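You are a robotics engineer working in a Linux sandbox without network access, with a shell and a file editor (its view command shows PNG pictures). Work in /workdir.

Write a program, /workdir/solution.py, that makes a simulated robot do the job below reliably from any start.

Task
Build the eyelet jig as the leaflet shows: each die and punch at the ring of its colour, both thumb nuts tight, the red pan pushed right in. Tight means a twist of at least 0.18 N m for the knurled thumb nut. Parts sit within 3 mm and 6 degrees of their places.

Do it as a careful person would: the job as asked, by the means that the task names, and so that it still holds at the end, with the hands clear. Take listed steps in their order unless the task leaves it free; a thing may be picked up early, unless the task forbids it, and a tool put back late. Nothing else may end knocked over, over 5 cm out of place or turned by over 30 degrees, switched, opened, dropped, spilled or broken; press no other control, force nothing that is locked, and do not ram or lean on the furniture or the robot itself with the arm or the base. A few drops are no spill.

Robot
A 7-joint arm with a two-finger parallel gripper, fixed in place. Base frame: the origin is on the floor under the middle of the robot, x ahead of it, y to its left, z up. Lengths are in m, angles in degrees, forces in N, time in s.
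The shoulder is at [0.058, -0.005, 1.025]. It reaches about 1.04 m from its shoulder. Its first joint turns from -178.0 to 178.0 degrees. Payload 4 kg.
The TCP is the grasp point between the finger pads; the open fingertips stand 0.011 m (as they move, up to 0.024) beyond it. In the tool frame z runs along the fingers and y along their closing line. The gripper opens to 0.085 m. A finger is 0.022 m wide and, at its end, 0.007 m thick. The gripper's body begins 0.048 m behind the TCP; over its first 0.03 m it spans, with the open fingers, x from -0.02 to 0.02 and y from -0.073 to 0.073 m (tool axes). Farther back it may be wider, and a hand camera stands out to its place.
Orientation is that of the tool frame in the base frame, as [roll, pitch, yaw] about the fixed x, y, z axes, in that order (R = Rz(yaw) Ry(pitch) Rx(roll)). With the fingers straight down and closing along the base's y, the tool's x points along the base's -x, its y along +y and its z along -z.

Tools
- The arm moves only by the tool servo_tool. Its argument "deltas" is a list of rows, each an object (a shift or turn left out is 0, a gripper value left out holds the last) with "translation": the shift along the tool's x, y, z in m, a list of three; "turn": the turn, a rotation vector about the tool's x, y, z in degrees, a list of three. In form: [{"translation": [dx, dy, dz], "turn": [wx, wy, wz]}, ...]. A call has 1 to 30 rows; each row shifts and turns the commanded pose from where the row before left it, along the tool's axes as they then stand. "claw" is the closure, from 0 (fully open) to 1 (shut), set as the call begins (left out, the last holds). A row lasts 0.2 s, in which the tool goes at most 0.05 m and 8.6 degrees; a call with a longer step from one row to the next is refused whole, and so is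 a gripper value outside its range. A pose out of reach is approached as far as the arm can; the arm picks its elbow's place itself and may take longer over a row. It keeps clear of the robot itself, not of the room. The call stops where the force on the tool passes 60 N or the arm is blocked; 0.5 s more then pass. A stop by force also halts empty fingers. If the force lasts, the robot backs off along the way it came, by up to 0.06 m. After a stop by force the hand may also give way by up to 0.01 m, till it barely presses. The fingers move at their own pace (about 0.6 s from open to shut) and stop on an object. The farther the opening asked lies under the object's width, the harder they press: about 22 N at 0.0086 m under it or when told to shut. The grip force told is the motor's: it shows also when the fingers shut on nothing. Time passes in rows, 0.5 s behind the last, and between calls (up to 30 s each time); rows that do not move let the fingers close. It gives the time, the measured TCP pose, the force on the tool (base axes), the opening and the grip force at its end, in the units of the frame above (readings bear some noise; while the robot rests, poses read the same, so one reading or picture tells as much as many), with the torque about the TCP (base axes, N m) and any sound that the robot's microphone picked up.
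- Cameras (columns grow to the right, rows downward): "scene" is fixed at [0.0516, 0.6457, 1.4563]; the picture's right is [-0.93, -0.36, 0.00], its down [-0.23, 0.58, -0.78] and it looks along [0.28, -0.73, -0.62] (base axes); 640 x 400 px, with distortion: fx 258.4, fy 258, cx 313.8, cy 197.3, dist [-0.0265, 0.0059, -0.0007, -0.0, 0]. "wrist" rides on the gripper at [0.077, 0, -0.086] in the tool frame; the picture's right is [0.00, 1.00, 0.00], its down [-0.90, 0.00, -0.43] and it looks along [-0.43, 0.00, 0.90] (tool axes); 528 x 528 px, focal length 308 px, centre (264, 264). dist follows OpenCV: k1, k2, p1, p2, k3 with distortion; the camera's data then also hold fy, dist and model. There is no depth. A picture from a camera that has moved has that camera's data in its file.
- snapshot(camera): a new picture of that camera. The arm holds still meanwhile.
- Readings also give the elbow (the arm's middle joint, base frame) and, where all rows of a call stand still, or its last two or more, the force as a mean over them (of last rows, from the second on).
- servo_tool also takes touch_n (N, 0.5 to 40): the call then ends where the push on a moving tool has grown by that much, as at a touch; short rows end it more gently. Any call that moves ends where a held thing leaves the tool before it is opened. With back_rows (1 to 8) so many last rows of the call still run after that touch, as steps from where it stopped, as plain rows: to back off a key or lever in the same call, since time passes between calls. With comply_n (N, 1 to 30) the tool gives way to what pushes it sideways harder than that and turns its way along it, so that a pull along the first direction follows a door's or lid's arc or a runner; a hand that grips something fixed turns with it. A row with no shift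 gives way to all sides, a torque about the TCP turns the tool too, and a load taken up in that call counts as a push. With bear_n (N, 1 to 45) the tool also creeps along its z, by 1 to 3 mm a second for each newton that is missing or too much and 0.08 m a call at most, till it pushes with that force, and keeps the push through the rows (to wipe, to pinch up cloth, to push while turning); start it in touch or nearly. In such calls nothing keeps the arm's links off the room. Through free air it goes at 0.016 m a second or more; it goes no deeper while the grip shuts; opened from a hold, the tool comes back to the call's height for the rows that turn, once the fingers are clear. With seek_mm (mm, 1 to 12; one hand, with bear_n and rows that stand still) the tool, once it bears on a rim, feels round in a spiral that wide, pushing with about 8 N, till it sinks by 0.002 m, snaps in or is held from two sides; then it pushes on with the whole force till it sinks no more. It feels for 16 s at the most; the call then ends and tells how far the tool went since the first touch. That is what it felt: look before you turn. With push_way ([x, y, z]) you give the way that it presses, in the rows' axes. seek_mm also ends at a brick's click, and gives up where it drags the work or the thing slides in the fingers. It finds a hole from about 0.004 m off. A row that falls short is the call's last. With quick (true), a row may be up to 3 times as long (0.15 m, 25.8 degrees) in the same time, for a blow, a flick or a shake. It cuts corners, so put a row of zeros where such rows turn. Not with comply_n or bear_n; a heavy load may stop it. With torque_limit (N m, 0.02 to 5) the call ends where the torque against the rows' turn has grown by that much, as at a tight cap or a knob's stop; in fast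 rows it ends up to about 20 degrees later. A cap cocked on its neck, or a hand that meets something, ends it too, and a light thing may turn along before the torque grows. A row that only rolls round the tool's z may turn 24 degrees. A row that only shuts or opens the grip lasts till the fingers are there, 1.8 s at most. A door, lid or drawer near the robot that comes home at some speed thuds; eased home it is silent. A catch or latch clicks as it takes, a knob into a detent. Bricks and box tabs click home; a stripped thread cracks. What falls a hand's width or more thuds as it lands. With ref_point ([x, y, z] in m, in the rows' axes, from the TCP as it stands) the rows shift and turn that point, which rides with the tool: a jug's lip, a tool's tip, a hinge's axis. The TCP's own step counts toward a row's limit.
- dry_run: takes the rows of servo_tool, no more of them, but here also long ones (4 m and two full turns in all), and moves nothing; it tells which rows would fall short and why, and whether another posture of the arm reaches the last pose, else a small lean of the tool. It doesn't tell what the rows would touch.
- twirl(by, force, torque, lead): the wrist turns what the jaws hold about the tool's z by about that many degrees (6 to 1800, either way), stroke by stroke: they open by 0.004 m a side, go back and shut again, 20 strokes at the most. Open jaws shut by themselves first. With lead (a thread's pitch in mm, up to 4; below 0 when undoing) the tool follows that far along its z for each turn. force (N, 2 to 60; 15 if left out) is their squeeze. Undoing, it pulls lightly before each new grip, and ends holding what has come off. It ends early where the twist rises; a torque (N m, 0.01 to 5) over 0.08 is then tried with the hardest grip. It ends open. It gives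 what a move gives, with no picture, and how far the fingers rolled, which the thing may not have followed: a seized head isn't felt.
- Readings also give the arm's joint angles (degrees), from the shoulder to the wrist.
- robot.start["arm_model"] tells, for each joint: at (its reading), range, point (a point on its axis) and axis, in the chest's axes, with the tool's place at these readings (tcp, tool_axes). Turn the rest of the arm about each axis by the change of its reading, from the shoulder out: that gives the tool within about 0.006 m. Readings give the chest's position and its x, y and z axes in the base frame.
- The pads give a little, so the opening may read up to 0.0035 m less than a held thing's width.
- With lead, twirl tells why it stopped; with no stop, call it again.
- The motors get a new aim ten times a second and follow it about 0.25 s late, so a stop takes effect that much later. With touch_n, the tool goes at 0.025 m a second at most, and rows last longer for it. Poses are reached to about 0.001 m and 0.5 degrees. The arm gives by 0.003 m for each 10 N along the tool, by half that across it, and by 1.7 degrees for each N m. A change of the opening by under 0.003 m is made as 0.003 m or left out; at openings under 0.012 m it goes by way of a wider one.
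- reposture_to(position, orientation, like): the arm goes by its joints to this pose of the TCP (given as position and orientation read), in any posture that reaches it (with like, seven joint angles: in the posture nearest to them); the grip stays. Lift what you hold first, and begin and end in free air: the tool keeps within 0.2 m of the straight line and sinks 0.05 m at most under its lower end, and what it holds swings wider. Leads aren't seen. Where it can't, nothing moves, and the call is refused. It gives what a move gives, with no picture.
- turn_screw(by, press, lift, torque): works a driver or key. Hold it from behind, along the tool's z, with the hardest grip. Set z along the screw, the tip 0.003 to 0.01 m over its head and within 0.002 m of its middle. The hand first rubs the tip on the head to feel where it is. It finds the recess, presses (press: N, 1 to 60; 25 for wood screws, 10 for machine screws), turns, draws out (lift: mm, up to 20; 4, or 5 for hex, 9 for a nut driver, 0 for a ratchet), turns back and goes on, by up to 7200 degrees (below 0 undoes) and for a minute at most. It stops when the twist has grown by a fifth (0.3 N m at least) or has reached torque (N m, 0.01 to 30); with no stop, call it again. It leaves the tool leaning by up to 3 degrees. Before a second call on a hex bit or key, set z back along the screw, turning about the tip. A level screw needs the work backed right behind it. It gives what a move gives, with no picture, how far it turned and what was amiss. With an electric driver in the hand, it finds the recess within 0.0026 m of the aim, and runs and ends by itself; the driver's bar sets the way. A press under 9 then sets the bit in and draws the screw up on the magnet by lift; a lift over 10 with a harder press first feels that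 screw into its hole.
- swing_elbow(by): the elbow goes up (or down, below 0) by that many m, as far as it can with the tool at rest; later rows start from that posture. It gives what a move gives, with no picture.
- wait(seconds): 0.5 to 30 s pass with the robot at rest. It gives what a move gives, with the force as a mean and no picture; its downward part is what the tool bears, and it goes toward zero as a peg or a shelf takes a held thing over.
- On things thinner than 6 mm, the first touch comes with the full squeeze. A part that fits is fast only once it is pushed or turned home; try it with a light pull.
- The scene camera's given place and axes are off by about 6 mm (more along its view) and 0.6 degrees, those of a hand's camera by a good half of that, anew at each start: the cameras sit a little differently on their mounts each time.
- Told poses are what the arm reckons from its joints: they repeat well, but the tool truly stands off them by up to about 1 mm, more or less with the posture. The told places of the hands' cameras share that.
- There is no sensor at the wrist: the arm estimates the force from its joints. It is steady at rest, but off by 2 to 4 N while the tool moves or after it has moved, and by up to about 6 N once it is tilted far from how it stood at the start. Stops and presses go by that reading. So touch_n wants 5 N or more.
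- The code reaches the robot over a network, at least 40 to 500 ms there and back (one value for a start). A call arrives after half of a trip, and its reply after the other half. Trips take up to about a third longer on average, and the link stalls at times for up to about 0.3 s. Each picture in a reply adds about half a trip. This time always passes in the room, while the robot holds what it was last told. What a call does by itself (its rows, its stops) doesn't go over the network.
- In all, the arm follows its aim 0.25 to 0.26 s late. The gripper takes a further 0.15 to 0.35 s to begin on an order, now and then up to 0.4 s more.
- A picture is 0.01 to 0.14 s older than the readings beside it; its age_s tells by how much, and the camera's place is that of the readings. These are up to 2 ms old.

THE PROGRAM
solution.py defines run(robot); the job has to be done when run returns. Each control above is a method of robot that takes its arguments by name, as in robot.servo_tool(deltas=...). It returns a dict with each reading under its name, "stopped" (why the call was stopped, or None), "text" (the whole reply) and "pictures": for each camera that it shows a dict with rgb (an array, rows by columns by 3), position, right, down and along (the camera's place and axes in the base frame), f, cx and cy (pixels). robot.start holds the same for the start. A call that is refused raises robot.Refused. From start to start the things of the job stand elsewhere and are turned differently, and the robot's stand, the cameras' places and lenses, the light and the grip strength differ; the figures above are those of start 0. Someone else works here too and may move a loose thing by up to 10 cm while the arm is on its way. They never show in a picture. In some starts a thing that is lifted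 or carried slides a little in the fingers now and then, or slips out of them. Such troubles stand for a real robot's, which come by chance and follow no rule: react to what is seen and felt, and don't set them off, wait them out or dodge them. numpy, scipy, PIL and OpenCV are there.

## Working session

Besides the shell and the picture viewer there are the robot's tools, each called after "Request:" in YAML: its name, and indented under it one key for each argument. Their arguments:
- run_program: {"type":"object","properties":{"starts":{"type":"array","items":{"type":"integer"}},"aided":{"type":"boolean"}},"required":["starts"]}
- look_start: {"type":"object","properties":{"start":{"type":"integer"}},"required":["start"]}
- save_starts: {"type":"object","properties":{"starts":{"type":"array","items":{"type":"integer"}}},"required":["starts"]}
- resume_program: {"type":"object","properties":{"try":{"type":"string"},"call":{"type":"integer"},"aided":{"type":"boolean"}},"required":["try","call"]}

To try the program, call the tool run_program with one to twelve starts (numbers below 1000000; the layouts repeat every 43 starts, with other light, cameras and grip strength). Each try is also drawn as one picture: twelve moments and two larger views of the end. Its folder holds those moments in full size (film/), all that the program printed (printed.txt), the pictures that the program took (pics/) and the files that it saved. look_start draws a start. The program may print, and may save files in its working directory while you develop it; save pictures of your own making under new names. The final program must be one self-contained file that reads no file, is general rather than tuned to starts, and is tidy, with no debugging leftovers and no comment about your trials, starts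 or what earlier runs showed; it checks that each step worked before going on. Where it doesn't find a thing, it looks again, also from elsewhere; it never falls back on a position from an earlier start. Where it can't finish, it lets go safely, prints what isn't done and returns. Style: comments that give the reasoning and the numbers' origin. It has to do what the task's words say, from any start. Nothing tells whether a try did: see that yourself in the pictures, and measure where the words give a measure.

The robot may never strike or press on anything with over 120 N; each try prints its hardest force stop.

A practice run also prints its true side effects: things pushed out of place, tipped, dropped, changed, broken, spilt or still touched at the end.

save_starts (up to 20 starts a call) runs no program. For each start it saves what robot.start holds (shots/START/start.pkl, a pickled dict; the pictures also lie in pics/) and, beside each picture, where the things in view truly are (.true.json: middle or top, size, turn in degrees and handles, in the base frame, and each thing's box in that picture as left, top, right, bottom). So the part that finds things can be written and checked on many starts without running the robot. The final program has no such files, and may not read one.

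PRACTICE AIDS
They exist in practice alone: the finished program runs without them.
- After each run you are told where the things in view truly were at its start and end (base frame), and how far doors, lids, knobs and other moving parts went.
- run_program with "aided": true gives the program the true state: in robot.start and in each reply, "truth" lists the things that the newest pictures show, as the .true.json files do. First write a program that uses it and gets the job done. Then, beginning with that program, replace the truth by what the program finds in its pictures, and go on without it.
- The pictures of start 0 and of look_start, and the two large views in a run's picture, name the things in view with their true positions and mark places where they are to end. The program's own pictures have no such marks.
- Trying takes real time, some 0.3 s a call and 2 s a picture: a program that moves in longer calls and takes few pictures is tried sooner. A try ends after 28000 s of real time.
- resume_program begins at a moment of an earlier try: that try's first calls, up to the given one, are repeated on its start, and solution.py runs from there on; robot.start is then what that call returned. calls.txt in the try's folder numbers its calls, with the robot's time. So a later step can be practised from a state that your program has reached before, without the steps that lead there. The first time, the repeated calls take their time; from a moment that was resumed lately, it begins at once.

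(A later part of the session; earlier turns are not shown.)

```bash
cd /workdir && wc -l src/*.py solution.py && awk 'length>100{print FILENAME":"FNR": "length}' src/*.py && cat src/h_job.py
```

```text
   232 src/a_base.py
    77 src/b_kit.py
   214 src/c_view.py
   420 src/d_find.py
   192 src/e_arm.py
   485 src/f_plan.py
   323 src/g_bench.py
   504 src/h_job.py
  2447 solution.py
  4894 total
src/h_job.py:206: 102
src/h_job.py:449: 101


# ---------------------------------------------------------------------------
# The job
# ---------------------------------------------------------------------------

PITCH = 1.25  # mm; the studs are M8
TIGHT = 0.2  # N m; the task's 0.18 and a tenth more
TIGHTEST = 0.35  # N m; more than the pads can put on the knurl


class Job(Bench):
    """The handling of the parts."""

    def __init__(self, arm):
        super().__init__(arm)
        self.spot = None  # where the hand is at work
        self.width = None  # the opening on the held part
        self.origin = None  # where the held part was taken

    def move(self, p, R=None, **options):
        stop = self.arm.line(p, R, **options)
        if stop:
            raise Setback(stop)

    def ease(self, p, step, force=TOUCH):
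        """A move close by things, which ends at a touch."""
        stop = self.arm.feel(p, step, force)
        if stop:
            raise Setback(stop)

    def lost(self):
        """Whether the fingers have shut further than the held part lets them."""
        return self.arm.width < self.width - 4 * MM

    def hover(self, grasp):
        """Goes to where the fingers start toward a part, and has a last look."""
        self.spot = grasp.p
        self.go(grasp.p - grasp.R[:, 2] * HOVER, grasp.R)
        self.arm.grip(grasp.width + PLAY)
        return self.arm.look()

    def take(self, part, grasp):
        """Comes along the tool's axis and grips the part."""
        arm = self.arm
        p, R = pose_for(grasp.lying, part)
        self.move(p - R[:, 2] * HOVER * 0.7, R)
        arm.trim()
        self.ease(p, 4 * MM, TOUCH + 2)
        arm.trim()
        self.width = arm.grip(0)
        # The pads give by up to 3.5 mm.
        if not -4 * MM < self.width - grasp.width < 2.5 * MM:
            arm.grip(grasp.width + PLAY)
            raise Setback(f"the fingers missed the {part}")
        # The fingers have drawn the part to their middle.
        shift = (part.p - arm.p) @ arm.R - grasp.lying.p
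        self.held = grasp.held.at(grasp.held.p + shift * (1, 0, 1))

    def seize(self, part, grasp):
        """Grips a loose part. It is looked at before and after, as it may be moved at any time."""
        arm, view, others = self.arm, self.hover(grasp), self.things(part)
        upright = part.kind not in LARGE and abs(part.R[2, 2]) > 0.99
        turns, yaw = (ROUND, 0) if upright else (spread(4, 2), 3)
        score, found = fit(grasp.part, [view], others, 4 * MM, turns, freedom_of(3, 3, yaw=yaw))
        # The part counts as a mirage till it is in the fingers.
        self.mirages.append(part)
        if not recognised(score, found, [view], others):
            raise Setback(f"the {part} is not where it was")
        self.take(found, grasp)
        score, found = fit(self.in_hand[0], [arm.look()], others, 2 * MM, ROUND,
                           freedom_of(0.7, 0.7, yaw=0))
        if score < 0.3 * sharpness(found):
            self.let_go()
            raise Setback(f"the {part} has moved")
        self.mirages.pop()
        self.held = found.at((found.p - arm.p) @ arm.R, self.held.R)

    def rim_round(self, part):
        """The top of the pan or block in which a part stands, else the bench's height."""
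        return max([stand.top for stand in self.loose if stand.kind in FLOORS
                    and stand is not part and stands_on(part, stand)], default=self.base.p[2])

    def plan(self, part, goals):
        """A transfer that keeps the fingers above the rim round the part, or else any."""
        for floor in dict.fromkeys([self.rim_round(part), self.base.p[2]]):
            plan = plan_transfer(part, goals, self.arm, self.room(self.things(part)), floor)
            if plan:
                return plan
        return None

    def pick(self, part, grasp):
        self.seize(part, grasp)
        self.loose.remove(part)
        if self.room(self.things()).roofs(part):
            self.ease(self.arm.aim_p - self.arm.aim_R[:, 2] * HOVER, 5 * MM)
        self.origin = Goal(self.in_hand[0], from_above(LIFT))
        sunk = self.rim_round(part) - part.bottom
        self.move(self.arm.aim_p + UP * max(sunk + 6 * MM, HEADROOM), step=6 * MM)

    def check_hold(self, view):
        """Sees how the part sits in the fingers now. False if it can't be made out."""
        arm = self.arm
        if self.lost():
            raise Setback(f"the {self.held} slipped out")
        score, part = fit_held(self.in_hand[0], view, self.things(), self.width)
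        seen = score > 0.4 * min(sharpness(part), sharpness(self.origin.part))
        if seen:
            self.held = part.at((part.p - arm.p) @ arm.R, arm.R.T @ part.R)
        return seen

    def let_go(self):
        """Opens the fingers and draws them up far enough for a look."""
        arm = self.arm
        arm.grip(min(self.width + PLAY, OPEN))
        self.held = None
        self.move(arm.aim_p + UP * 0.04, step=0.01)
        if arm.strain(arm.aim_p + UP * 0.015, arm.aim_R) < np.inf:
            self.move(arm.aim_p + UP * 0.015)

    def vantages(self, p, R):
        """Shifts up from this pose for a look at the held part past the studs, the best first.

        They leave room for a slide in the pads. Close over its seat, a black part can't be told
        from the dark hole behind it.
        """
        least = 0.03 if self.held.kind == "punch" or self.held.colour == "black" else 0.012

        def drawback(rise):
            part, eye = carried(self.held, p + UP * rise, R), p + UP * rise + R @ CAMERA
            hidden = self.base.shape.hides(self.base.local(part.skin), self.base.local(eye), 2 * MM)
            return hidden.mean() > 0.2, rise < least and self.held.kind != "pan", rise

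        rises = [rise for rise in (0.012, 0.03, 0.06) if self.arm.strain(p + UP * rise, R) < np.inf]
        return [UP * rise for rise in sorted([0] + rises, key=drawback)]

    def line_up(self, goal, on_base):
        """Brings the held part to the start of the goal's way. The part and the base are seen in
        one picture, so that the camera's remaining error cancels."""
        arm, was = self.arm, self.base
        self.spot = goal.part.middle
        p, R = pose_for(self.held, goal.part)
        vantages = self.vantages(p + goal.way[-1], R)
        self.go(p + goal.way[-1] + vantages[0], R)
        for _ in range(3):
            view = arm.look()
            while not self.check_hold(view):
                if len(vantages) == 1:
                    raise Setback(f"the {self.held} has shifted in the fingers")
                vantages.pop(0)
                self.move(p + goal.way[-1] + vantages[0], step=8 * MM)
                view = arm.look()
            part = goal.part
            if on_base:
                self.check_base(view)
                part = part.at(self.base.world(was.local(part.p)), self.base.R @ was.R.T @ part.R)
            p, R = pose_for(self.held, part)
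            above = p + goal.way[-1] + vantages[0]
            shift, turn = norm(above - arm.p), norm(turn_of(R @ arm.R.T))
            if turn > 0.05:
                grasp = Grasp(carried(self.held, p, R), p, R, self.width, 0)
                if placing_cost(grasp, goal, arm, self.room(self.things())) == np.inf:
                    raise Setback(f"the {self.held} has turned in the fingers")
            self.move(above, R, step=5 * MM)
            if shift < 2.5 * MM and turn < 0.03:
                break
            arm.trim()
        if vantages[0].any():
            self.ease(p + goal.way[-1], 5 * MM)
        arm.trim()
        return p

    def put_down(self, goal):
        arm, drop = self.arm, goal.part.bottom - self.base.p[2]
        p = self.line_up(goal, on_base=False)
        arm.feel(p - UP * 3 * MM * (drop < MM), 2 * MM)
        part = self.in_hand[0]
        if arm.p[2] > p[2] + 5 * MM:
            self.move(p + goal.way[-1])
            raise Setback(f"something is under the {part}")
        self.let_go()
        part = part.at(np.r_[part.p[:2], goal.part.p[2] - drop], goal.part.R)
        score, found = fit(part, [arm.look()], self.things(),
                           freedom=freedom_of(yaw=3 * (part.kind in LARGE)))
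        self.loose.append(found)
        if max(goal.part.tilt, self.origin.part.tilt) > 2 or score < 0.55:
            self.look_round(found.middle)

    def spots_for(self, part, tilts, keep_free=(), drop=0.0):
        taken = [thing.skin for thing in self.things(part)] + [self.base.world(FOOTPRINT)]
        if self.seats[0].short is None:
            taken.append(self.base.world(LANE))
        taken = np.vstack([*taken, *keep_free])
        return resting_goals(part, tilts, drop, self.ground, taken, self.arm)

    def riders(self, part):
        return [other for other in self.loose
                if part.kind in FLOORS and other is not part and stands_on(other, part)]

    def put_aside(self, part, keep_free=()):
        """Moves a part to free bench, upright if the hand can turn it so far. False if it can't."""
        if self.riders(part):
            return self.put_aside(self.riders(part)[0], keep_free)
        # A part on its head takes two turns; a die falls on to its side from 125 degrees and less.
        ways = [(105, 1.5), (105, 4)] if part.tilt > 135 else [(0, 0)]
        as_it_is = min((tilt for tilt, _ in RESTS[part.kind]), key=lambda tilt: abs(tilt - part.tilt))
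        for tilt, drop in dict.fromkeys(ways + [(as_it_is, 0)]):
            # A part that stays the same way up has to go somewhere else.
            there = [part.skin] * (abs(tilt - part.tilt) < 20)
            goals = self.spots_for(part, [tilt], [*keep_free, *there], drop * MM)
            plan = self.plan(part, goals)
            if plan:
                self.pick(part, plan[0])
                self.put_down(plan[1])
                return True
        return False

    def clear_round(self, thing, keep_free):
        """Moves the nearest loose part that can be moved away from a thing."""
        near = [(thing.distance(part.skin).min(), part) for part in self.loose
                if part is not thing and part.kind != "block"]
        keep_free = keep_free + [thing.middle + lattice(*[spread(0.06, 0.01)] * 2, [0])]
        return any(gap < 0.07 and self.put_aside(part, keep_free)
                   for gap, part in sorted(near, key=lambda pair: pair[0]))

    def draw_out(self, part):
        """Pinches a part in a nook across any line that is open, which turns it, and draws it
        toward the open. False if there is no such line."""
        arm = self.arm
        plan = plan_drawing(part, arm, self.room(self.things(part)))
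        if plan:
            grasp, way = plan
            self.hover(grasp)
            self.ease(grasp.p, 4 * MM, TOUCH + 2)
            self.width = arm.grip(0)
            stop = arm.feel(grasp.p + way, 4 * MM, 2 * TOUCH)
            self.let_go()
            if stop:
                raise Setback(stop)
            self.look_round(part.middle + way)
        return bool(plan)

    def slide(self, site, grasp):
        """The base is too heavy to lift at arm's length; it is eased by 2 mm and slid."""
        arm = self.arm
        self.seize(self.base, grasp)
        poses = [pose_for(self.held, stop) for stop in sliding(self.in_hand[0], site)]
        # Friction keeps the arm about 5 mm behind its aim, so it goes on by as much and comes back.
        stop = (arm.follow([(p + UP * 2 * MM, R) for p, R in poses])
                or arm.line(2 * arm.aim_p - np.r_[arm.p[:2], arm.aim_p[2]])
                or arm.line(poses[-1][0]))
        now = self.in_hand[0]
        self.base = now.at(np.r_[now.p[:2], self.base.p[2]], rot(2, now.yaw))
        self.spot = self.base.p
        self.let_go()
        if stop:
            raise Setback(stop)
        self.look_round(self.base.p)

    def hemmed_in(self, part, site):
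        """Whether the base at this site would leave the upright hand no way to a long part."""
        room = self.room([site])
        return part.kind in LARGE and all(
            room.crowding([hand(grasp.p, grasp.R, grasp.width + PLAY)]) == np.inf
            for grasp in grasps(part, self.arm, self.base.p[2], [0])[:4])

    def make_way(self, shunned=()):
        """Takes one step toward a base within reach, a free lane for the pan, and room round the
        `shunned` parts, if there is need."""
        fixed = [part for part in self.loose if part.kind == "block" or part in shunned]
        parts = [part for part in self.loose if part not in fixed]
        aboard = self.room(self.seated())
        plan = plan_site(self.base, self.seats[0].short is None, fixed, shunned, parts, self.ground,
                         self.arm, self.room(fixed), aboard)
        if plan is None:
            raise Impasse("there is no room to build in")
        site, swept, lane = plan
        blockers = [part for part in parts if in_the_way(part, swept)
                    or (part.kind != "pan" and in_the_way(part, lane))
                    or (len(swept) and self.hemmed_in(part, site))]
        if not blockers and not len(swept):
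            return False
        if any(self.put_aside(part, [swept, lane]) for part in blockers):
            return True
        room = self.room(self.loose)
        grasp = None if blockers else plan_slide(self.base, site, self.arm, room, aboard)
        if grasp:
            self.slide(site, grasp)
        elif not (any(self.clear_round(thing, [swept, lane]) for thing in blockers or [self.base])
                  or not shunned and self.draw_back_from(blockers)):
            raise Impasse("the way for the base can't be cleared")
        return True

    def draw_back_from(self, parts):
        """Takes a step toward sliding the base off from one of the parts that lies close by it."""
        near = [part for part in parts if self.base.distance(part.skin).min() < 0.06
                and part.bottom < self.base.p[2] + 3 * MM]
        return bool(near) and self.make_way(near[:1])

    def offset(self, seat):
        """How far the held part is short of its place and aside of it, by the arm's reckoning."""
        off = (self.in_hand[0].p - seat.part(self.base).p) @ self.base.R
        return off @ seat.way, norm(np.cross(off, seat.way))

    def drive(self, seat):
        """Pushes the held part in till it bears, feeling for the hole where it meets a rim.
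        True if it bears where it should, give or take a slide that the pictures misjudged."""
        arm, way, before = self.arm, self.base.R @ seat.way, np.inf
        # A nut stops on the thread's start; the stud's tip is 4.7 mm higher.
        near = {"nut": THREAD + 2.7 * MM, "pan": 2 * MM}.get(seat.kind, 3.5 * MM)
        while True:
            # A leaning hand gives way before the force is up, and then just falls behind its aim.
            beyond = arm.aim_p - way * (self.offset(seat)[0] + 5 * MM)
            arm.line(beyond, step=2.5 * MM, touch_n=TOUCH)
            short, aside = self.offset(seat)
            if self.lost():
                raise Setback(f"the {self.held} slipped out")
            # A punch is too long for feeling round: its tip would stick and twist it in the pads.
            if seat.kind == "punch" or not near < short < before - 1.5 * MM:
                break
            arm.seek(-way)
            # The arm gives by 2.5 mm under the push.
            self.move(arm.aim_p + way * 3 * MM)
            before = short
        behind = (arm.p - arm.aim_p) @ way
        if behind > MM:
            self.move(arm.aim_p + way * behind)
        # What is this far in drops home by itself when it is let go. Only its slot lets the pan by.
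        enough = {"nut": near, "pan": 4 * MM}.get(seat.kind, 7 * MM)
        return -7 * MM < short < enough and (aside < 3.5 * MM or seat.kind == "pan")

    def inspect(self, seat, short):
        """Lets go, and sees that the part stays where the arm felt it. A nut is only felt."""
        self.let_go()
        view, seat.short = self.arm.look(), short
        self.check_base(view)
        others = self.things(seat)
        in_sight = len(view.outline(seat.part(self.base), others)[0]) > 25
        if seat.kind != "nut" and in_sight and seat.measure(self.base, [view], others, [0]) is None:
            raise Setback(f"the {seat.kind} is not in its seat")

    def fit_in(self, part, grasp, goal, seat):
        self.pick(part, grasp)
        # A picture tells least about the way toward the camera, so later tries feel along that.
        for nudge in (0, 0, 1.3, -1.3):
            p = self.line_up(goal, on_base=True)
            if nudge:
                self.move(self.arm.aim_p + level(bearing(self.arm.R[:, 0])) * nudge * MM)
                self.arm.trim()
            if seat.kind == "pan":
                self.ease(p + goal.way[-2], 8 * MM)
                self.arm.trim()
            if self.drive(seat):
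                self.inspect(seat, THREAD if seat.kind == "nut" else 0.0)
                seat.done = seat.kind != "nut"
                return
            for shift in goal.way[-2:]:
                self.move(p + shift, step=8 * MM)
        raise Setback(f"the {part} does not go in")

    def fasten(self, seat):
        """Grips a part that is in its seat but not home, and turns or pushes it home."""
        arm, part, room = self.arm, seat.part(self.base, seat.short), self.room(self.things(seat))
        costs = [(grasp.cost + taking_cost(grasp, arm, room, 0) + norm(grasp.R - arm.R) / 4, grasp)
                 for grasp in grasps(part, arm, part.p[2], [0])]
        cost, grasp = min(costs, key=lambda pair: pair[0], default=(np.inf, None))
        if cost == np.inf:
            raise Impasse(f"the {part} is out of reach")
        self.check_base(self.hover(grasp))
        short, seat.short = seat.short, None
        self.take(grasp.part.at(seat.part(self.base, short).p), grasp)
        seat.short = short
        try:
            home = self.screw_down(seat) if seat.kind == "nut" else self.drive(seat)
        except Setback:
            home = False
        if not home:
            self.let_go()
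            raise Setback(f"the {part} does not go home")
        self.inspect(seat, 0.0)
        seat.done = True

    def screw_down(self, seat):
        """Runs the nut down, counting its turns. True if it took the twist, on the bridge."""
        arm = self.arm
        for _ in range(6):
            # The hand follows the thread down to the reckoned end, and no further.
            turns = seat.short / MM / PITCH
            by, lead = (min(turns * 360 + 120, 1080), PITCH) if turns > 0.25 else (360, 0)
            rolled, tight = arm.twirl(by, TIGHT, lead)
            seat.short = max(seat.short - rolled / 360 * PITCH * MM, 0.0)
            # The hand drifts by a millimetre or two in each call.
            self.move(seat.part(self.base, seat.short).p + UP * self.held.p[2],
                      tool_frame(bearing(arm.R[:, 0])))
            arm.trim()
            if tight and seat.short < 2 * MM:
                arm.twirl(45, TIGHTEST, 0)
                return True
        return False

    def step(self):
        """Takes the next step of the leaflet, or one that makes it possible."""
        stage = self.stage()
        if self.arm.astray():
            self.rise(self.arm.azimuth(self.arm.p))
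        for seat in stage:
            if seat.short is not None:
                return self.fasten(seat)
        if self.make_way():
            return
        parts = [part for part in self.loose if any(seat.takes(part) for seat in stage)]
        if not parts:
            self.mirages.clear()
            raise Impasse(f"no {stage[0].kind} is to be seen")
        # A far part needs a leaning hand, which has more room before its fellow is in.
        parts.sort(key=lambda part: -norm(part.p - self.arm.shoulder))
        for part, seat in itertools.product(parts, stage):
            if seat.takes(part) and not self.riders(part) and not askew(part):
                plan = self.plan(part, seat.goals(self.base))
                if plan:
                    return self.fit_in(part, *plan, seat)
        if not (any(self.put_aside(part) or self.clear_round(part, []) for part in parts)
                or any(self.draw_out(part) for part in parts) or self.draw_back_from(parts)):
            self.spot = parts[0].middle
            raise Impasse(f"the {parts[0]} can't be gripped")

    def back_off(self):
        """Sees whether the hand still holds its part, and draws it up or back as room allows."""
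        arm, room = self.arm, self.room(self.things())
        if self.held:
            arm.grip(0)
            if self.lost():
                self.held, self.spot = None, arm.p

        def freedom(way):
            return min(room.gaps(hand(arm.p + way * far, arm.R, arm.width)).min()
                       for far in (0.01, 0.02, 0.03, 0.04))

        if arm.aim_p[2] - self.base.p[2] < 0.15:
            way = max((UP, -arm.aim_R[:, 2]), key=freedom)
            arm.line(arm.aim_p + way * 0.04, step=4 * MM, touch_n=TOUCH + 2)

    def set_down(self):
        """Sets the held part on free bench any way up, by touch, as its hold may be in doubt."""
        arm, part = self.arm, self.in_hand[0]
        grasp, room = Grasp(part, arm.p, arm.R, self.width, 0), self.room(self.things())
        # The fingertips may stand out below the part; it is then let go just above the bench.
        ways = ([0], 0), ([0], 3), ([90, -90], 1), ([180], 1), ([0, 90, -90], 6)
        goals = (goal for tilts, drop in ways for goal in self.spots_for(part, tilts, drop=drop * MM)
                 if placing_cost(grasp, goal, arm, room) < np.inf)
        goal = next(goals, self.origin)
        p, R = pose_for(self.held, goal.part)
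        self.spot = goal.part.middle
        self.go(p + UP * 0.02, R)
        arm.feel(p - UP * 2 * MM, 2 * MM)
        self.loose += self.in_hand
        self.let_go()

    def recover(self):
        self.back_off()
        spots = [self.spot]
        if self.held:
            self.set_down()
            spots += [self.spot] * int(norm((self.spot - spots[0])[:2]) > 0.06)
        for spot in reversed(spots):
            self.look_round(spot)


def run(robot):
    job = Job(Arm(robot))
    trouble, setbacks, impasses = False, 0, 0
    # Ten seats take some twenty rounds with all the clearing and turning that may be needed.
    for _ in range(120):
        try:
            if job.ground is None:
                job.survey(job.calibrate())
                job.spot = job.base.p
            elif trouble:
                job.recover()
            elif job.stage():
                todo = job.stage()
                job.step()
                if todo != job.stage():
                    setbacks = impasses = 0
            elif job.confirm():
                print("The jig is built.")
                return
            trouble = False
        except Setback as why:
            print(f"Setback: {why}")
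            trouble, setbacks, impasses = True, setbacks + 1, impasses + isinstance(why, Impasse)
            job.arm.mishaps.append((job.arm.p, job.arm.R))
            if setbacks > 15 or impasses > 3:
                break
        job.daring = min(impasses, 2) * 2 * MM
    try:
        if job.held:
            job.back_off()
        if job.held:
            job.set_down()
    except Setback as why:
        print(f"Setback: {why}")
    job.arm.line(job.arm.aim_p + UP * 0.08)
    print("Not done:", ", ".join(str(seat) for seat in job.seats if not seat.done))
```

```bash
cd /workdir && cat src/a_base.py src/b_kit.py src/e_arm.py
```

```text
"""Builds the eyelet jig in the leaflet's order: pan, dies, spacers, bridge, nuts, punches.

Seeing: every part is a small model of cylinders and boxes. Its colour suggests where it may be,
and its edges, fitted to several wrist pictures, give its pose. The base's known shape also
calibrates the camera's mount, and a touch on the base gives the bench's height.

Doing: each round of `run` takes one step, planned afresh from what is known of the bench. That is
the leaflet's next step, or one that makes it possible, such as standing a part up or sliding the
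base within reach. Each grip and each fit is checked by feel and by a picture. A step that fails
raises a Setback; what is held is then set down, and the bench is looked at again.

Lengths are in m and angles in degrees, unless a comment says mm.
"""

import functools
import itertools
import math

import cv2
import numpy as np
from scipy import ndimage
from scipy.spatial import KDTree
from scipy.spatial.transform import Rotation

MM = 0.001
UP = np.array([0.0, 0.0, 1.0])


# ---------------------------------------------------------------------------
# Geometry
# ---------------------------------------------------------------------------

def rot(axis, degrees):
    """Rotation matrix about axis 0, 1 or 2."""
    c, s = math.cos(math.radians(degrees)), math.sin(math.radians(degrees))
    i, j = (axis + 1) % 3, (axis + 2) % 3
    m = np.eye(3)
    m[i, i], m[i, j], m[j, i], m[j, j] = c, -s, s, c
    return m


def turned(vector):
    """Rotation matrix of a rotation vector in radians."""
    return cv2.Rodrigues(np.array(vector, float))[0]


def turn_of(matrix):
    return Rotation.from_matrix(matrix).as_rotvec()


def wrap(degrees):
    return (degrees + 180.0) % 360.0 - 180.0


def bearing(vector):
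    return math.degrees(math.atan2(vector[1], vector[0]))


def level(degrees):
    """The level unit vector of a bearing."""
    return rot(2, degrees)[:, 0]


def norm(vector):
    return float(np.linalg.norm(vector))


def tool_frame(heading, tilt=0.0):
    """Fingers down with the camera toward `heading`; a positive tilt raises the camera."""
    return rot(2, heading) @ rot(1, -tilt) @ np.diag([1.0, -1.0, -1.0])


def lattice(*axes):
    """All combinations of the values given for each axis, one to a row."""
    return np.stack(np.meshgrid(*axes, indexing="ij"), -1).reshape(-1, len(axes)).astype(float)


def spread(reach, step):
    count = int(round(reach / step))
    return np.arange(-count, count + 1) * step


class Shape:
    """A rigid body made of upright cylinders and boxes, with the edges that a camera sees.

    Sizes are given in mm. A cylinder is (x, y, radius, z0, z1), a box (x0, x1, y0, y1, z0, z1),
    a ring (x, y, radius, z) and a line its two ends. Points are set along the edges every `step`
    and over the boxes' faces every `mesh`.
    """

    def __init__(self, cylinders=(), boxes=(), rings=(), lines=(), step=2.0, mesh=9.0):
        self.cylinders = np.array(cylinders, float).reshape(-1, 5) * MM
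        self.boxes = np.array(boxes, float).reshape(-1, 3, 2) * MM
        self.step = step * MM
        points, tangents = [np.zeros((0, 3))], [np.zeros((0, 3))]
        for x, y, radius, z in rings:
            a = np.linspace(0, 2 * np.pi, max(16, int(2 * np.pi * radius / step)), endpoint=False)
            points.append(np.c_[x + radius * np.cos(a), y + radius * np.sin(a), 0 * a + z] * MM)
            tangents.append(np.c_[-np.sin(a), np.cos(a), 0 * a])
        for ends in lines:
            a, b = np.array(ends, float) * MM
            count = max(2, int(norm(b - a) / self.step))
            points.append(a + np.outer((np.arange(count) + 0.5) / count, b - a))
            tangents.append(np.tile((b - a) / norm(b - a), (count, 1)))
        self.points, self.tangents = np.vstack(points), np.vstack(tangents)
        self.pieces = self._pieces(mesh * MM)
        self.skin = np.vstack(self.pieces)
        plans = [np.ptp(piece[:, :2], axis=0).prod() for piece in self.pieces]
        self.widest = self.pieces[np.argmax(plans)].mean(0)
        low, high = self.skin.min(0), self.skin.max(0)
        self.middle, self.radius = (low + high) / 2, norm(high - low) / 2

    def _pieces(self, mesh):
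        """Points on each cylinder and box, close enough together to stand for it in a clash."""
        pieces = []
        for x, y, radius, z0, z1 in self.cylinders:
            a, z = lattice(np.arange(12) * np.pi / 6,
                           np.linspace(z0, z1, 2 + int((z1 - z0) / max(radius, 8 * MM)))).T
            pieces.append(np.c_[x + radius * np.cos(a), y + radius * np.sin(a), z])
        for box in self.boxes:
            grid = lattice(*[np.linspace(lo, hi, 2 + int((hi - lo) / mesh)) for lo, hi in box])
            pieces.append(grid[(np.isclose(grid, box[:, 0]) | np.isclose(grid, box[:, 1])).any(1)])
        return pieces

    def edges(self, eye):
        """Edge points and their directions, with the cylinders' outlines as seen from `eye`."""
        points, tangents = [self.points], [self.tangents]
        for x, y, radius, z0, z1 in self.cylinders:
            away = math.hypot(eye[0] - x, eye[1] - y)
            if away > 3 * radius:
                count = max(2, int((z1 - z0) / self.step))
                z = z0 + (z1 - z0) * (np.arange(count) + 0.5) / count
                for side in (-1, 1):
                    a = math.atan2(eye[1] - y, eye[0] - x) + side * math.acos(radius / away)
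                    points.append(np.c_[0 * z + x + radius * math.cos(a),
                                        0 * z + y + radius * math.sin(a), z])
                    tangents.append(np.tile(UP, (count, 1)))
        return np.vstack(points), np.vstack(tangents)

    def hides(self, points, eye, grow):
        """Which sight lines from the points to the eye pass through the body, grown by `grow`."""
        ray = eye - points
        ray[np.abs(ray) < 1e-9] = 1e-9
        hidden = np.zeros(len(points), bool)
        for box in self.boxes:
            a, b = (box[:, 0] - grow - points) / ray, (box[:, 1] + grow - points) / ray
            hidden |= np.maximum(np.minimum(a, b).max(1), 0) < np.maximum(a, b).min(1)
        square = (ray[:, :2] ** 2).sum(1)
        for x, y, radius, z0, z1 in self.cylinders:
            off = points[:, :2] - (x, y)
            nearest = -(off * ray[:, :2]).sum(1) / square
            half = nearest ** 2 - ((off ** 2).sum(1) - (radius + grow) ** 2) / square
            half = np.sqrt(np.maximum(half, 0))
            a, b = (z0 - grow - points[:, 2]) / ray[:, 2], (z1 + grow - points[:, 2]) / ray[:, 2]
            enter = np.maximum(np.maximum(np.minimum(a, b), nearest - half), 0)
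            hidden |= enter < np.minimum(np.maximum(a, b), nearest + half)
        return hidden

    def distance(self, points):
        """Distance of each point from the body; below zero inside it."""
        def signed(*outs):
            outside = np.sqrt(sum(np.maximum(out, 0) ** 2 for out in outs))
            return (outside + np.minimum(functools.reduce(np.maximum, outs), 0)).min(0, initial=9)

        px, py, pz = points = np.ascontiguousarray(points.T)
        x, y, radius, z0, z1 = self.cylinders.T[..., None]
        low, high = self.boxes.T[..., None]
        return np.minimum(signed(np.hypot(px - x, py - y) - radius, np.maximum(z0 - pz, pz - z1)),
                          signed(*np.maximum(low - points[:, None], points[:, None] - high)))


def box_lines(x0, x1, y0, y1, z0, z1, trim=1.5):
    """The twelve edges of a box, short of its corners by `trim`."""
    lines = [((x0 + trim, y, z), (x1 - trim, y, z)) for y in (y0, y1) for z in (z0, z1)]
    lines += [((x, y0 + trim, z), (x, y1 - trim, z)) for x in (x0, x1) for z in (z0, z1)]
    if z1 - z0 > 4 * trim:
        lines += [((x, y, z0 + trim), (x, y, z1 - trim)) for x in (x0, x1) for y in (y0, y1)]
    return lines


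def lathed(sections, rings=()):
    """A round part from its (radius, z0, z1) sections and further (radius, z) rings."""
    rims = [(radius, z) for radius, z0, z1 in sections for z in (z0, z1)]
    return Shape(cylinders=[(0, 0, *section) for section in sections],
                 rings=[(0, 0, *ring) for ring in rims + list(rings)], step=1.5)


class Thing:
    """A shape at a pose. Its origin is the middle of its foot when it stands upright."""

    def __init__(self, kind, p, R=None, colour=None, shape=None):
        self.kind, self.colour, self.shape = kind, colour, shape or SHAPES[kind]
        self.p, self.R = np.array(p, float), np.eye(3) if R is None else R

    def __str__(self):
        return f"{self.colour} {self.kind}" if self.kind in ("die", "punch") else self.kind

    def at(self, p, R=None):
        return Thing(self.kind, p, self.R if R is None else R, self.colour, self.shape)

    def world(self, points):
        return np.asarray(points) @ self.R.T + self.p

    def local(self, points):
        return (np.asarray(points) - self.p) @ self.R

    def distance(self, points):
        return self.shape.distance(self.local(points))

    @property
    def middle(self):
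        return self.world(self.shape.middle)

    @property
    def skin(self):
        return self.world(self.shape.skin)

    @property
    def bottom(self):
        return self.skin[:, 2].min()

    @property
    def top(self):
        return self.skin[:, 2].max()

    @property
    def yaw(self):
        return bearing(self.R[:, 0])

    @property
    def tilt(self):
        return math.degrees(math.acos(np.clip(self.R[2, 2], -1, 1)))


# ---------------------------------------------------------------------------
# The kit. All sizes (mm) are measured on the parts.
# ---------------------------------------------------------------------------

# The base's x runs along its studs, from the brass ring to the black one; the pan's slot opens
# toward -y, behind an apron that is level with the slot's floor.
BASE_TOP, STUD_TOP, STUD_X, RING_X, SLOT_FACE, APRON_TOP = 36, 94, 66, 19, -37.5, 5
BASE_BODY = (-85, 85, -37.5, 37.5, 0, BASE_TOP)
APRON = (-34, 34, -62, -37.5, 0, APRON_TOP)
# The pan's origin is under the middle of its tray, its handle points toward -y.
TRAY = (-29, 29, -31, 31, 0, 14.5)
HANDLE = (-5.7, 5.7, -55.7, -31, 0, 14)
BRIDGE = (-82, 82, -14, 14, 0, 16)
BLOCK = (-45, 45, -45, 45, 0, 24)

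PAN_HOME = (0, -5.2, APRON_TOP)  # against the back of its slot

SHAPES = {
    "base": Shape(
        cylinders=[(x, 0, *section) for x in (-STUD_X, STUD_X)
                   for section in ((4.7, BASE_TOP, 82), (3.1, 82, STUD_TOP))],
        boxes=[BASE_BODY, APRON],
        rings=[(x, 0, radius, BASE_TOP) for x in (-RING_X, RING_X) for radius in (16.6, 7.0)],
        lines=box_lines(*BASE_BODY) + box_lines(*APRON), step=3.0),
    "pan": Shape(
        boxes=[(-29, 29, -31, 31, 0, 2), (-29, -27, -31, 31, 0, 14.5), (27, 29, -31, 31, 0, 14.5),
               (-29, 29, -31, -29, 0, 14.5), (-29, 29, 29, 31, 0, 14.5), HANDLE],
        lines=(box_lines(*TRAY, trim=4) + box_lines(*HANDLE)
               + box_lines(-27, 27, -29, 29, 2, 14.5, trim=4)[1:8:2])),
    "bridge": Shape(
        boxes=[BRIDGE], lines=box_lines(*BRIDGE), step=3.0,
        rings=[(side * x, 0, radius, z) for side in (-1, 1) for z in (0, 16)
               for x, radius in ((STUD_X, 5.15), (RING_X, 6.0))]),
    "block": Shape(boxes=[BLOCK], lines=box_lines(*BLOCK), step=3.0),
    "die": lathed([(6.4, 0, 11), (10.8, 11, 20.7)], rings=[(2.6, 20.7)]),
    "punch": lathed([(5.4, 0, 52.5), (9.8, 52.5, 63.5)]),
    "spacer": lathed([(9.2, 0, 29.8)], rings=[(5.35, 0), (5.35, 29.8)]),
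    "nut": lathed([(8, 0, 5), (12.7, 5, 14)], rings=[(4.3, 0), (4.3, 14)]),
}
LARGE = ("base", "block", "pan", "bridge")  # all other kinds are round

# The hand, in the tool frame. The pads end 24 mm beyond the TCP when shut and swing back on
# 57 mm links to 11 mm when open (the robot's data); the rest is measured from the side.
PAD_HALF = 11 * MM
OPEN = 0.085
CAMERA = np.array([0.077, 0.0, -0.086])


def fingertip(width):
    swing = max(width / 2 - 0.0063, 0.0)
    return 0.024 - 0.057 + math.sqrt(0.057 ** 2 - swing ** 2)


def finger_boxes(width):
    """Boxes (mm) round the fingers and their links at an opening."""
    inner, tip = width / 2 / MM, fingertip(width) / MM
    steps = [(11, 7.5, tip - 9, tip), (11, 13.5, tip - 28, tip - 9), (15, 17, tip - 42, tip - 28),
             (19, 31, tip - 56, tip - 42)]
    boxes = [(-x, x, *sorted((side * inner, side * (inner + thick))), z0, z1)
             for x, thick, z0, z1 in steps for side in (-1, 1)]
    span = min(75, inner + 48)
    boxes += [(-19, 19, *sorted((side * inner, side * span)), -48, tip - 56) for side in (-1, 1)]
    return boxes + [(-20, 20, -75, 75, -95, -48)]


@functools.cache
def hand_shape(width):
    """The whole hand up to the wrist joint, with 6 mm to spare round the camera and fittings."""
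    fittings = [(59, 106, -23, 23, -131, -74), (35, 91, -51, 51, -181, -129),
                (-61, -35, -24, 24, -141, -79)]
    return Shape(boxes=finger_boxes(width) + fittings, cylinders=[(0, 0, 48, -340, -89)])


def hand(p, R, width):
    return Thing("hand", p, R, shape=hand_shape(round(width, 3)))


# ---------------------------------------------------------------------------
# The arm
# ---------------------------------------------------------------------------

TOUCH = 6  # N; the force estimate wanders by up to 4 N while the arm moves


class Setback(Exception):
    """A step went otherwise than planned; the bench has to be looked at afresh."""


class Impasse(Setback):
    """Nothing could be done with the bench as it was seen."""


class Arm:
    """Moves in the base frame. `aim_p`, `aim_R` is the commanded pose, `p`, `R` the measured."""

    def __init__(self, robot):
        self.robot = robot
        start, model = robot.start, robot.start["arm_model"]
        points = np.array(model["point"] + [model["tcp"]]) @ np.array(start["chest axes"])
        self.shoulder = points[1] + start["chest position"]
        self.upper, self.fore = norm(points[3] - points[1]), norm(points[5] - points[3])
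        self.hand = norm(points[7] - points[5])
        self.limits = np.array(model["range"], float)
        self.mount = np.zeros(6)
        self.mishaps = []  # the poses at which something went wrong
        self.read(start)
        self.aim_p, self.aim_R = self.p, self.R

    def read(self, reply):
        self.reply = reply
        self.p = np.array(reply["position"], float)
        self.R = Rotation.from_euler("xyz", reply["orientation"], degrees=True).as_matrix()
        self.width = reply["grip_width"]
        return reply

    def call(self, control, **arguments):
        try:
            return self.read(control(**arguments))
        except self.robot.Refused as why:
            raise Setback(why) from why

    def azimuth(self, p):
        return bearing(p - self.shoulder)

    def joints(self, p, R):
        """Joint angles with the elbow straight up, or None; the small link offsets are left out."""
        wrist = p - R[:, 2] * self.hand - self.shoulder
        span, a, b = norm(wrist), self.upper, self.fore
        if not abs(a - b) < span < a + b:
            return None
        q1 = bearing(wrist)
        q2 = math.degrees(math.acos(wrist[2] / span)
                          - math.acos((a * a + span * span - b * b) / (2 * a * span)))
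        q4 = 180 - math.degrees(math.acos((a * a + b * b - span * span) / (2 * a * b)))
        m = (rot(2, q1) @ rot(1, q2 + q4)).T @ R @ rot(2, 180)
        q5, q7 = -bearing(m[:, 2]), -math.degrees(math.atan2(m[2, 1], -m[2, 0]))
        return np.array([q1, q2, 0.0, q4, q5, math.degrees(math.acos(np.clip(m[2, 2], -1, 1))), q7])

    def strain(self, p, R):
        """0 for an easy pose, growing toward the joints' ends; inf where it can't be used.

        A straight elbow (joint 4) and a straight wrist (joint 6) are singular, and joint 7 needs
        room for the elbow's wandering.
        """
        q = self.joints(p, R)
        if q is None:
            return np.inf
        room = np.array([q[3] - 13, self.limits[3, 1] - 4 - q[3], 130 - abs(q[4]), q[5] - 10,
                         self.limits[5, 1] - 5 - q[5], self.limits[6, 1] - 12 - abs(q[6])])
        return np.inf if room.min() < 0 else float((np.maximum(1 - room / 20, 0) ** 2).sum())

    def shyness(self, p, R):
        """A cost for poses like those that went wrong, so that another way is tried."""
        return 4 * sum(norm(p - there) < 0.09 and norm(R - turn) < 0.5
                       for there, turn in self.mishaps)

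    def follow(self, poses, **options):
        """Servos through the poses, a row each. Returns why it stopped, or None."""
        for first in range(0, len(poses), 30):
            rows, p, R = [], self.aim_p, self.aim_R
            for next_p, next_R in poses[first:first + 30]:
                rows.append({"translation": (R.T @ (next_p - p)).tolist(),
                             "turn": np.degrees(turn_of(R.T @ next_R)).tolist()})
                p, R = next_p, next_R
            reply = self.call(self.robot.servo_tool, deltas=rows, **options)
            stop = reply["stopped"] or ("out of reach" if "out of reach" in reply["text"] else None)
            self.aim_p, self.aim_R = (self.p, self.R) if stop else (p, R)
            if stop:
                return stop.split(";")[0]
        return None

    def line(self, p, R=None, step=0.03, **options):
        """A straight move of at most `step` a row. Returns why it stopped, or None."""
        R = self.aim_R if R is None else R
        shift, turn = p - self.aim_p, turn_of(R @ self.aim_R.T)
        count = max(1, math.ceil(norm(shift) / step), math.ceil(math.degrees(norm(turn)) / 6))
        return self.follow([(self.aim_p + shift * i / count, turned(turn * i / count) @ self.aim_R)
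                            for i in range(1, count + 1)], **options)

    def feel(self, p, step, force=TOUCH):
        """A slow straight move that ends at a touch; returns why it stopped, or None. The force
        estimate jumps when a joint turns back, so a touch counts once a second go is no further."""
        stop = self.line(p, step=step, touch_n=force)
        while stop and "as was asked" in stop:
            before, stop = self.p, self.line(p, step=step, touch_n=force)
            if norm(self.p - before) < 2 * MM:
                break
        return stop

    def trim(self):
        """Takes out what the joints' friction leaves between the aim and the measured pose."""
        for _ in range(3):
            shift, turn = self.aim_p - self.p, turn_of(self.R.T @ self.aim_R)
            if norm(shift[:2]) < 0.4 * MM and abs(shift[2]) < 0.7 * MM and norm(turn) < 0.006:
                return
            if norm(shift) > 10 * MM or norm(turn) > 0.08:
                raise Setback("the arm does not reach its aim")
            self.call(self.robot.servo_tool, deltas=[{
                "translation": (self.R.T @ shift * 0.8).tolist(),
                "turn": (np.degrees(turn) * 0.8).tolist()}])

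    def can_follow(self, poses):
        """Whether the joints stay in their ranges, make no jump, and keep the wrist bent."""
        angles = [self.joints(*pose) for pose in poses]
        if any(q is None for q in angles):
            return False
        # With the elbow aside, the hand may start at a roll that the plans take to be past the end.
        angles = np.unwrap([self.reply["joint angles"]] + angles, period=360, axis=0)[1:]
        inside = ((angles > np.minimum(self.limits[:, 0], angles[0] - 3))
                  & (angles < np.maximum(self.limits[:, 1], angles[0] + 3)))
        bends = angles[:, 5]
        return (inside.all() and np.abs(np.diff(angles, axis=0)).max() < 40
                and bends.min() > min(bends[0] - 5, bends[-1] - 5, 15))

    def astray(self):
        """Whether the arm has left the postures that plans are made for: stretched right out, or
        with its wrist flipped to the mirror image."""
        q = self.joints(self.p, self.R)
        return q is None or np.abs(wrap(q - self.reply["joint angles"]))[4:].max() > 100

    def repose(self, p, R, like=None):
        """Goes by the joints to the pose, with the elbow up unless a posture is given."""
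        self.call(self.robot.reposture_to, position=p.tolist(),
                  orientation=Rotation.from_matrix(R).as_euler("xyz", degrees=True).tolist(),
                  like=like or self.joints(p, R).tolist())
        self.aim_p, self.aim_R = p, R

    def raise_elbow(self):
        """The elbow wanders sideways in long turns; the plans are made for it straight up."""
        for _ in range(2):
            sideways = level(self.azimuth(self.p - self.R[:, 2] * self.hand) + 90)
            if abs((self.reply["elbow"] - self.shoulder) @ sideways) > 0.07:
                self.call(self.robot.swing_elbow, by=0.3)

    def seek(self, way):
        """Feels for a hole. The robot's aim is left unknown, so it is set on the hand again."""
        self.call(self.robot.servo_tool, deltas=[{}] * 3, bear_n=8, seek_mm=3,
                  push_way=(way @ self.R).tolist())
        self.repose(self.p, self.R, list(self.reply["joint angles"]))

    def twirl(self, by, torque, lead):
        """Turns what the fingers stand round. Returns how far, and whether it took this twist."""
        reply = self.call(self.robot.twirl, by=by, torque=torque, lead=lead)
        self.aim_p, self.aim_R = self.p, self.R
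        if reply["stopped"] and "twist" not in reply["stopped"]:
            raise Setback(reply["stopped"])
        return reply["fingers rolled"], bool(reply["stopped"])

    def grip(self, width):
        claw = float(np.clip(1 - width / OPEN, 0, 1))
        self.call(self.robot.servo_tool, deltas=[{}], claw=claw)
        return self.width

    def look(self):
        picture = self.robot.snapshot(camera="wrist")["pictures"]["wrist"]
        return View(picture, self.p, self.R, self.width, self.mount)

    def gaze(self, target, swing, distance, lean=0.0, shift=(0.0, 0.0)):
        """A pose `distance` from the target that has it in view. The camera is `swing` degrees
        round from the far side; the hand leans toward the robot at least by `lean`."""
        azimuth = self.azimuth(target)
        for lean in np.arange(lean, 56, 5):
            R = rot(2, azimuth) @ rot(1, -lean) @ tool_frame(swing)
            p = target + R @ (shift[0], shift[1], -distance)
            if self.strain(p, R) < 0.6:
                return p, R
        return None
```

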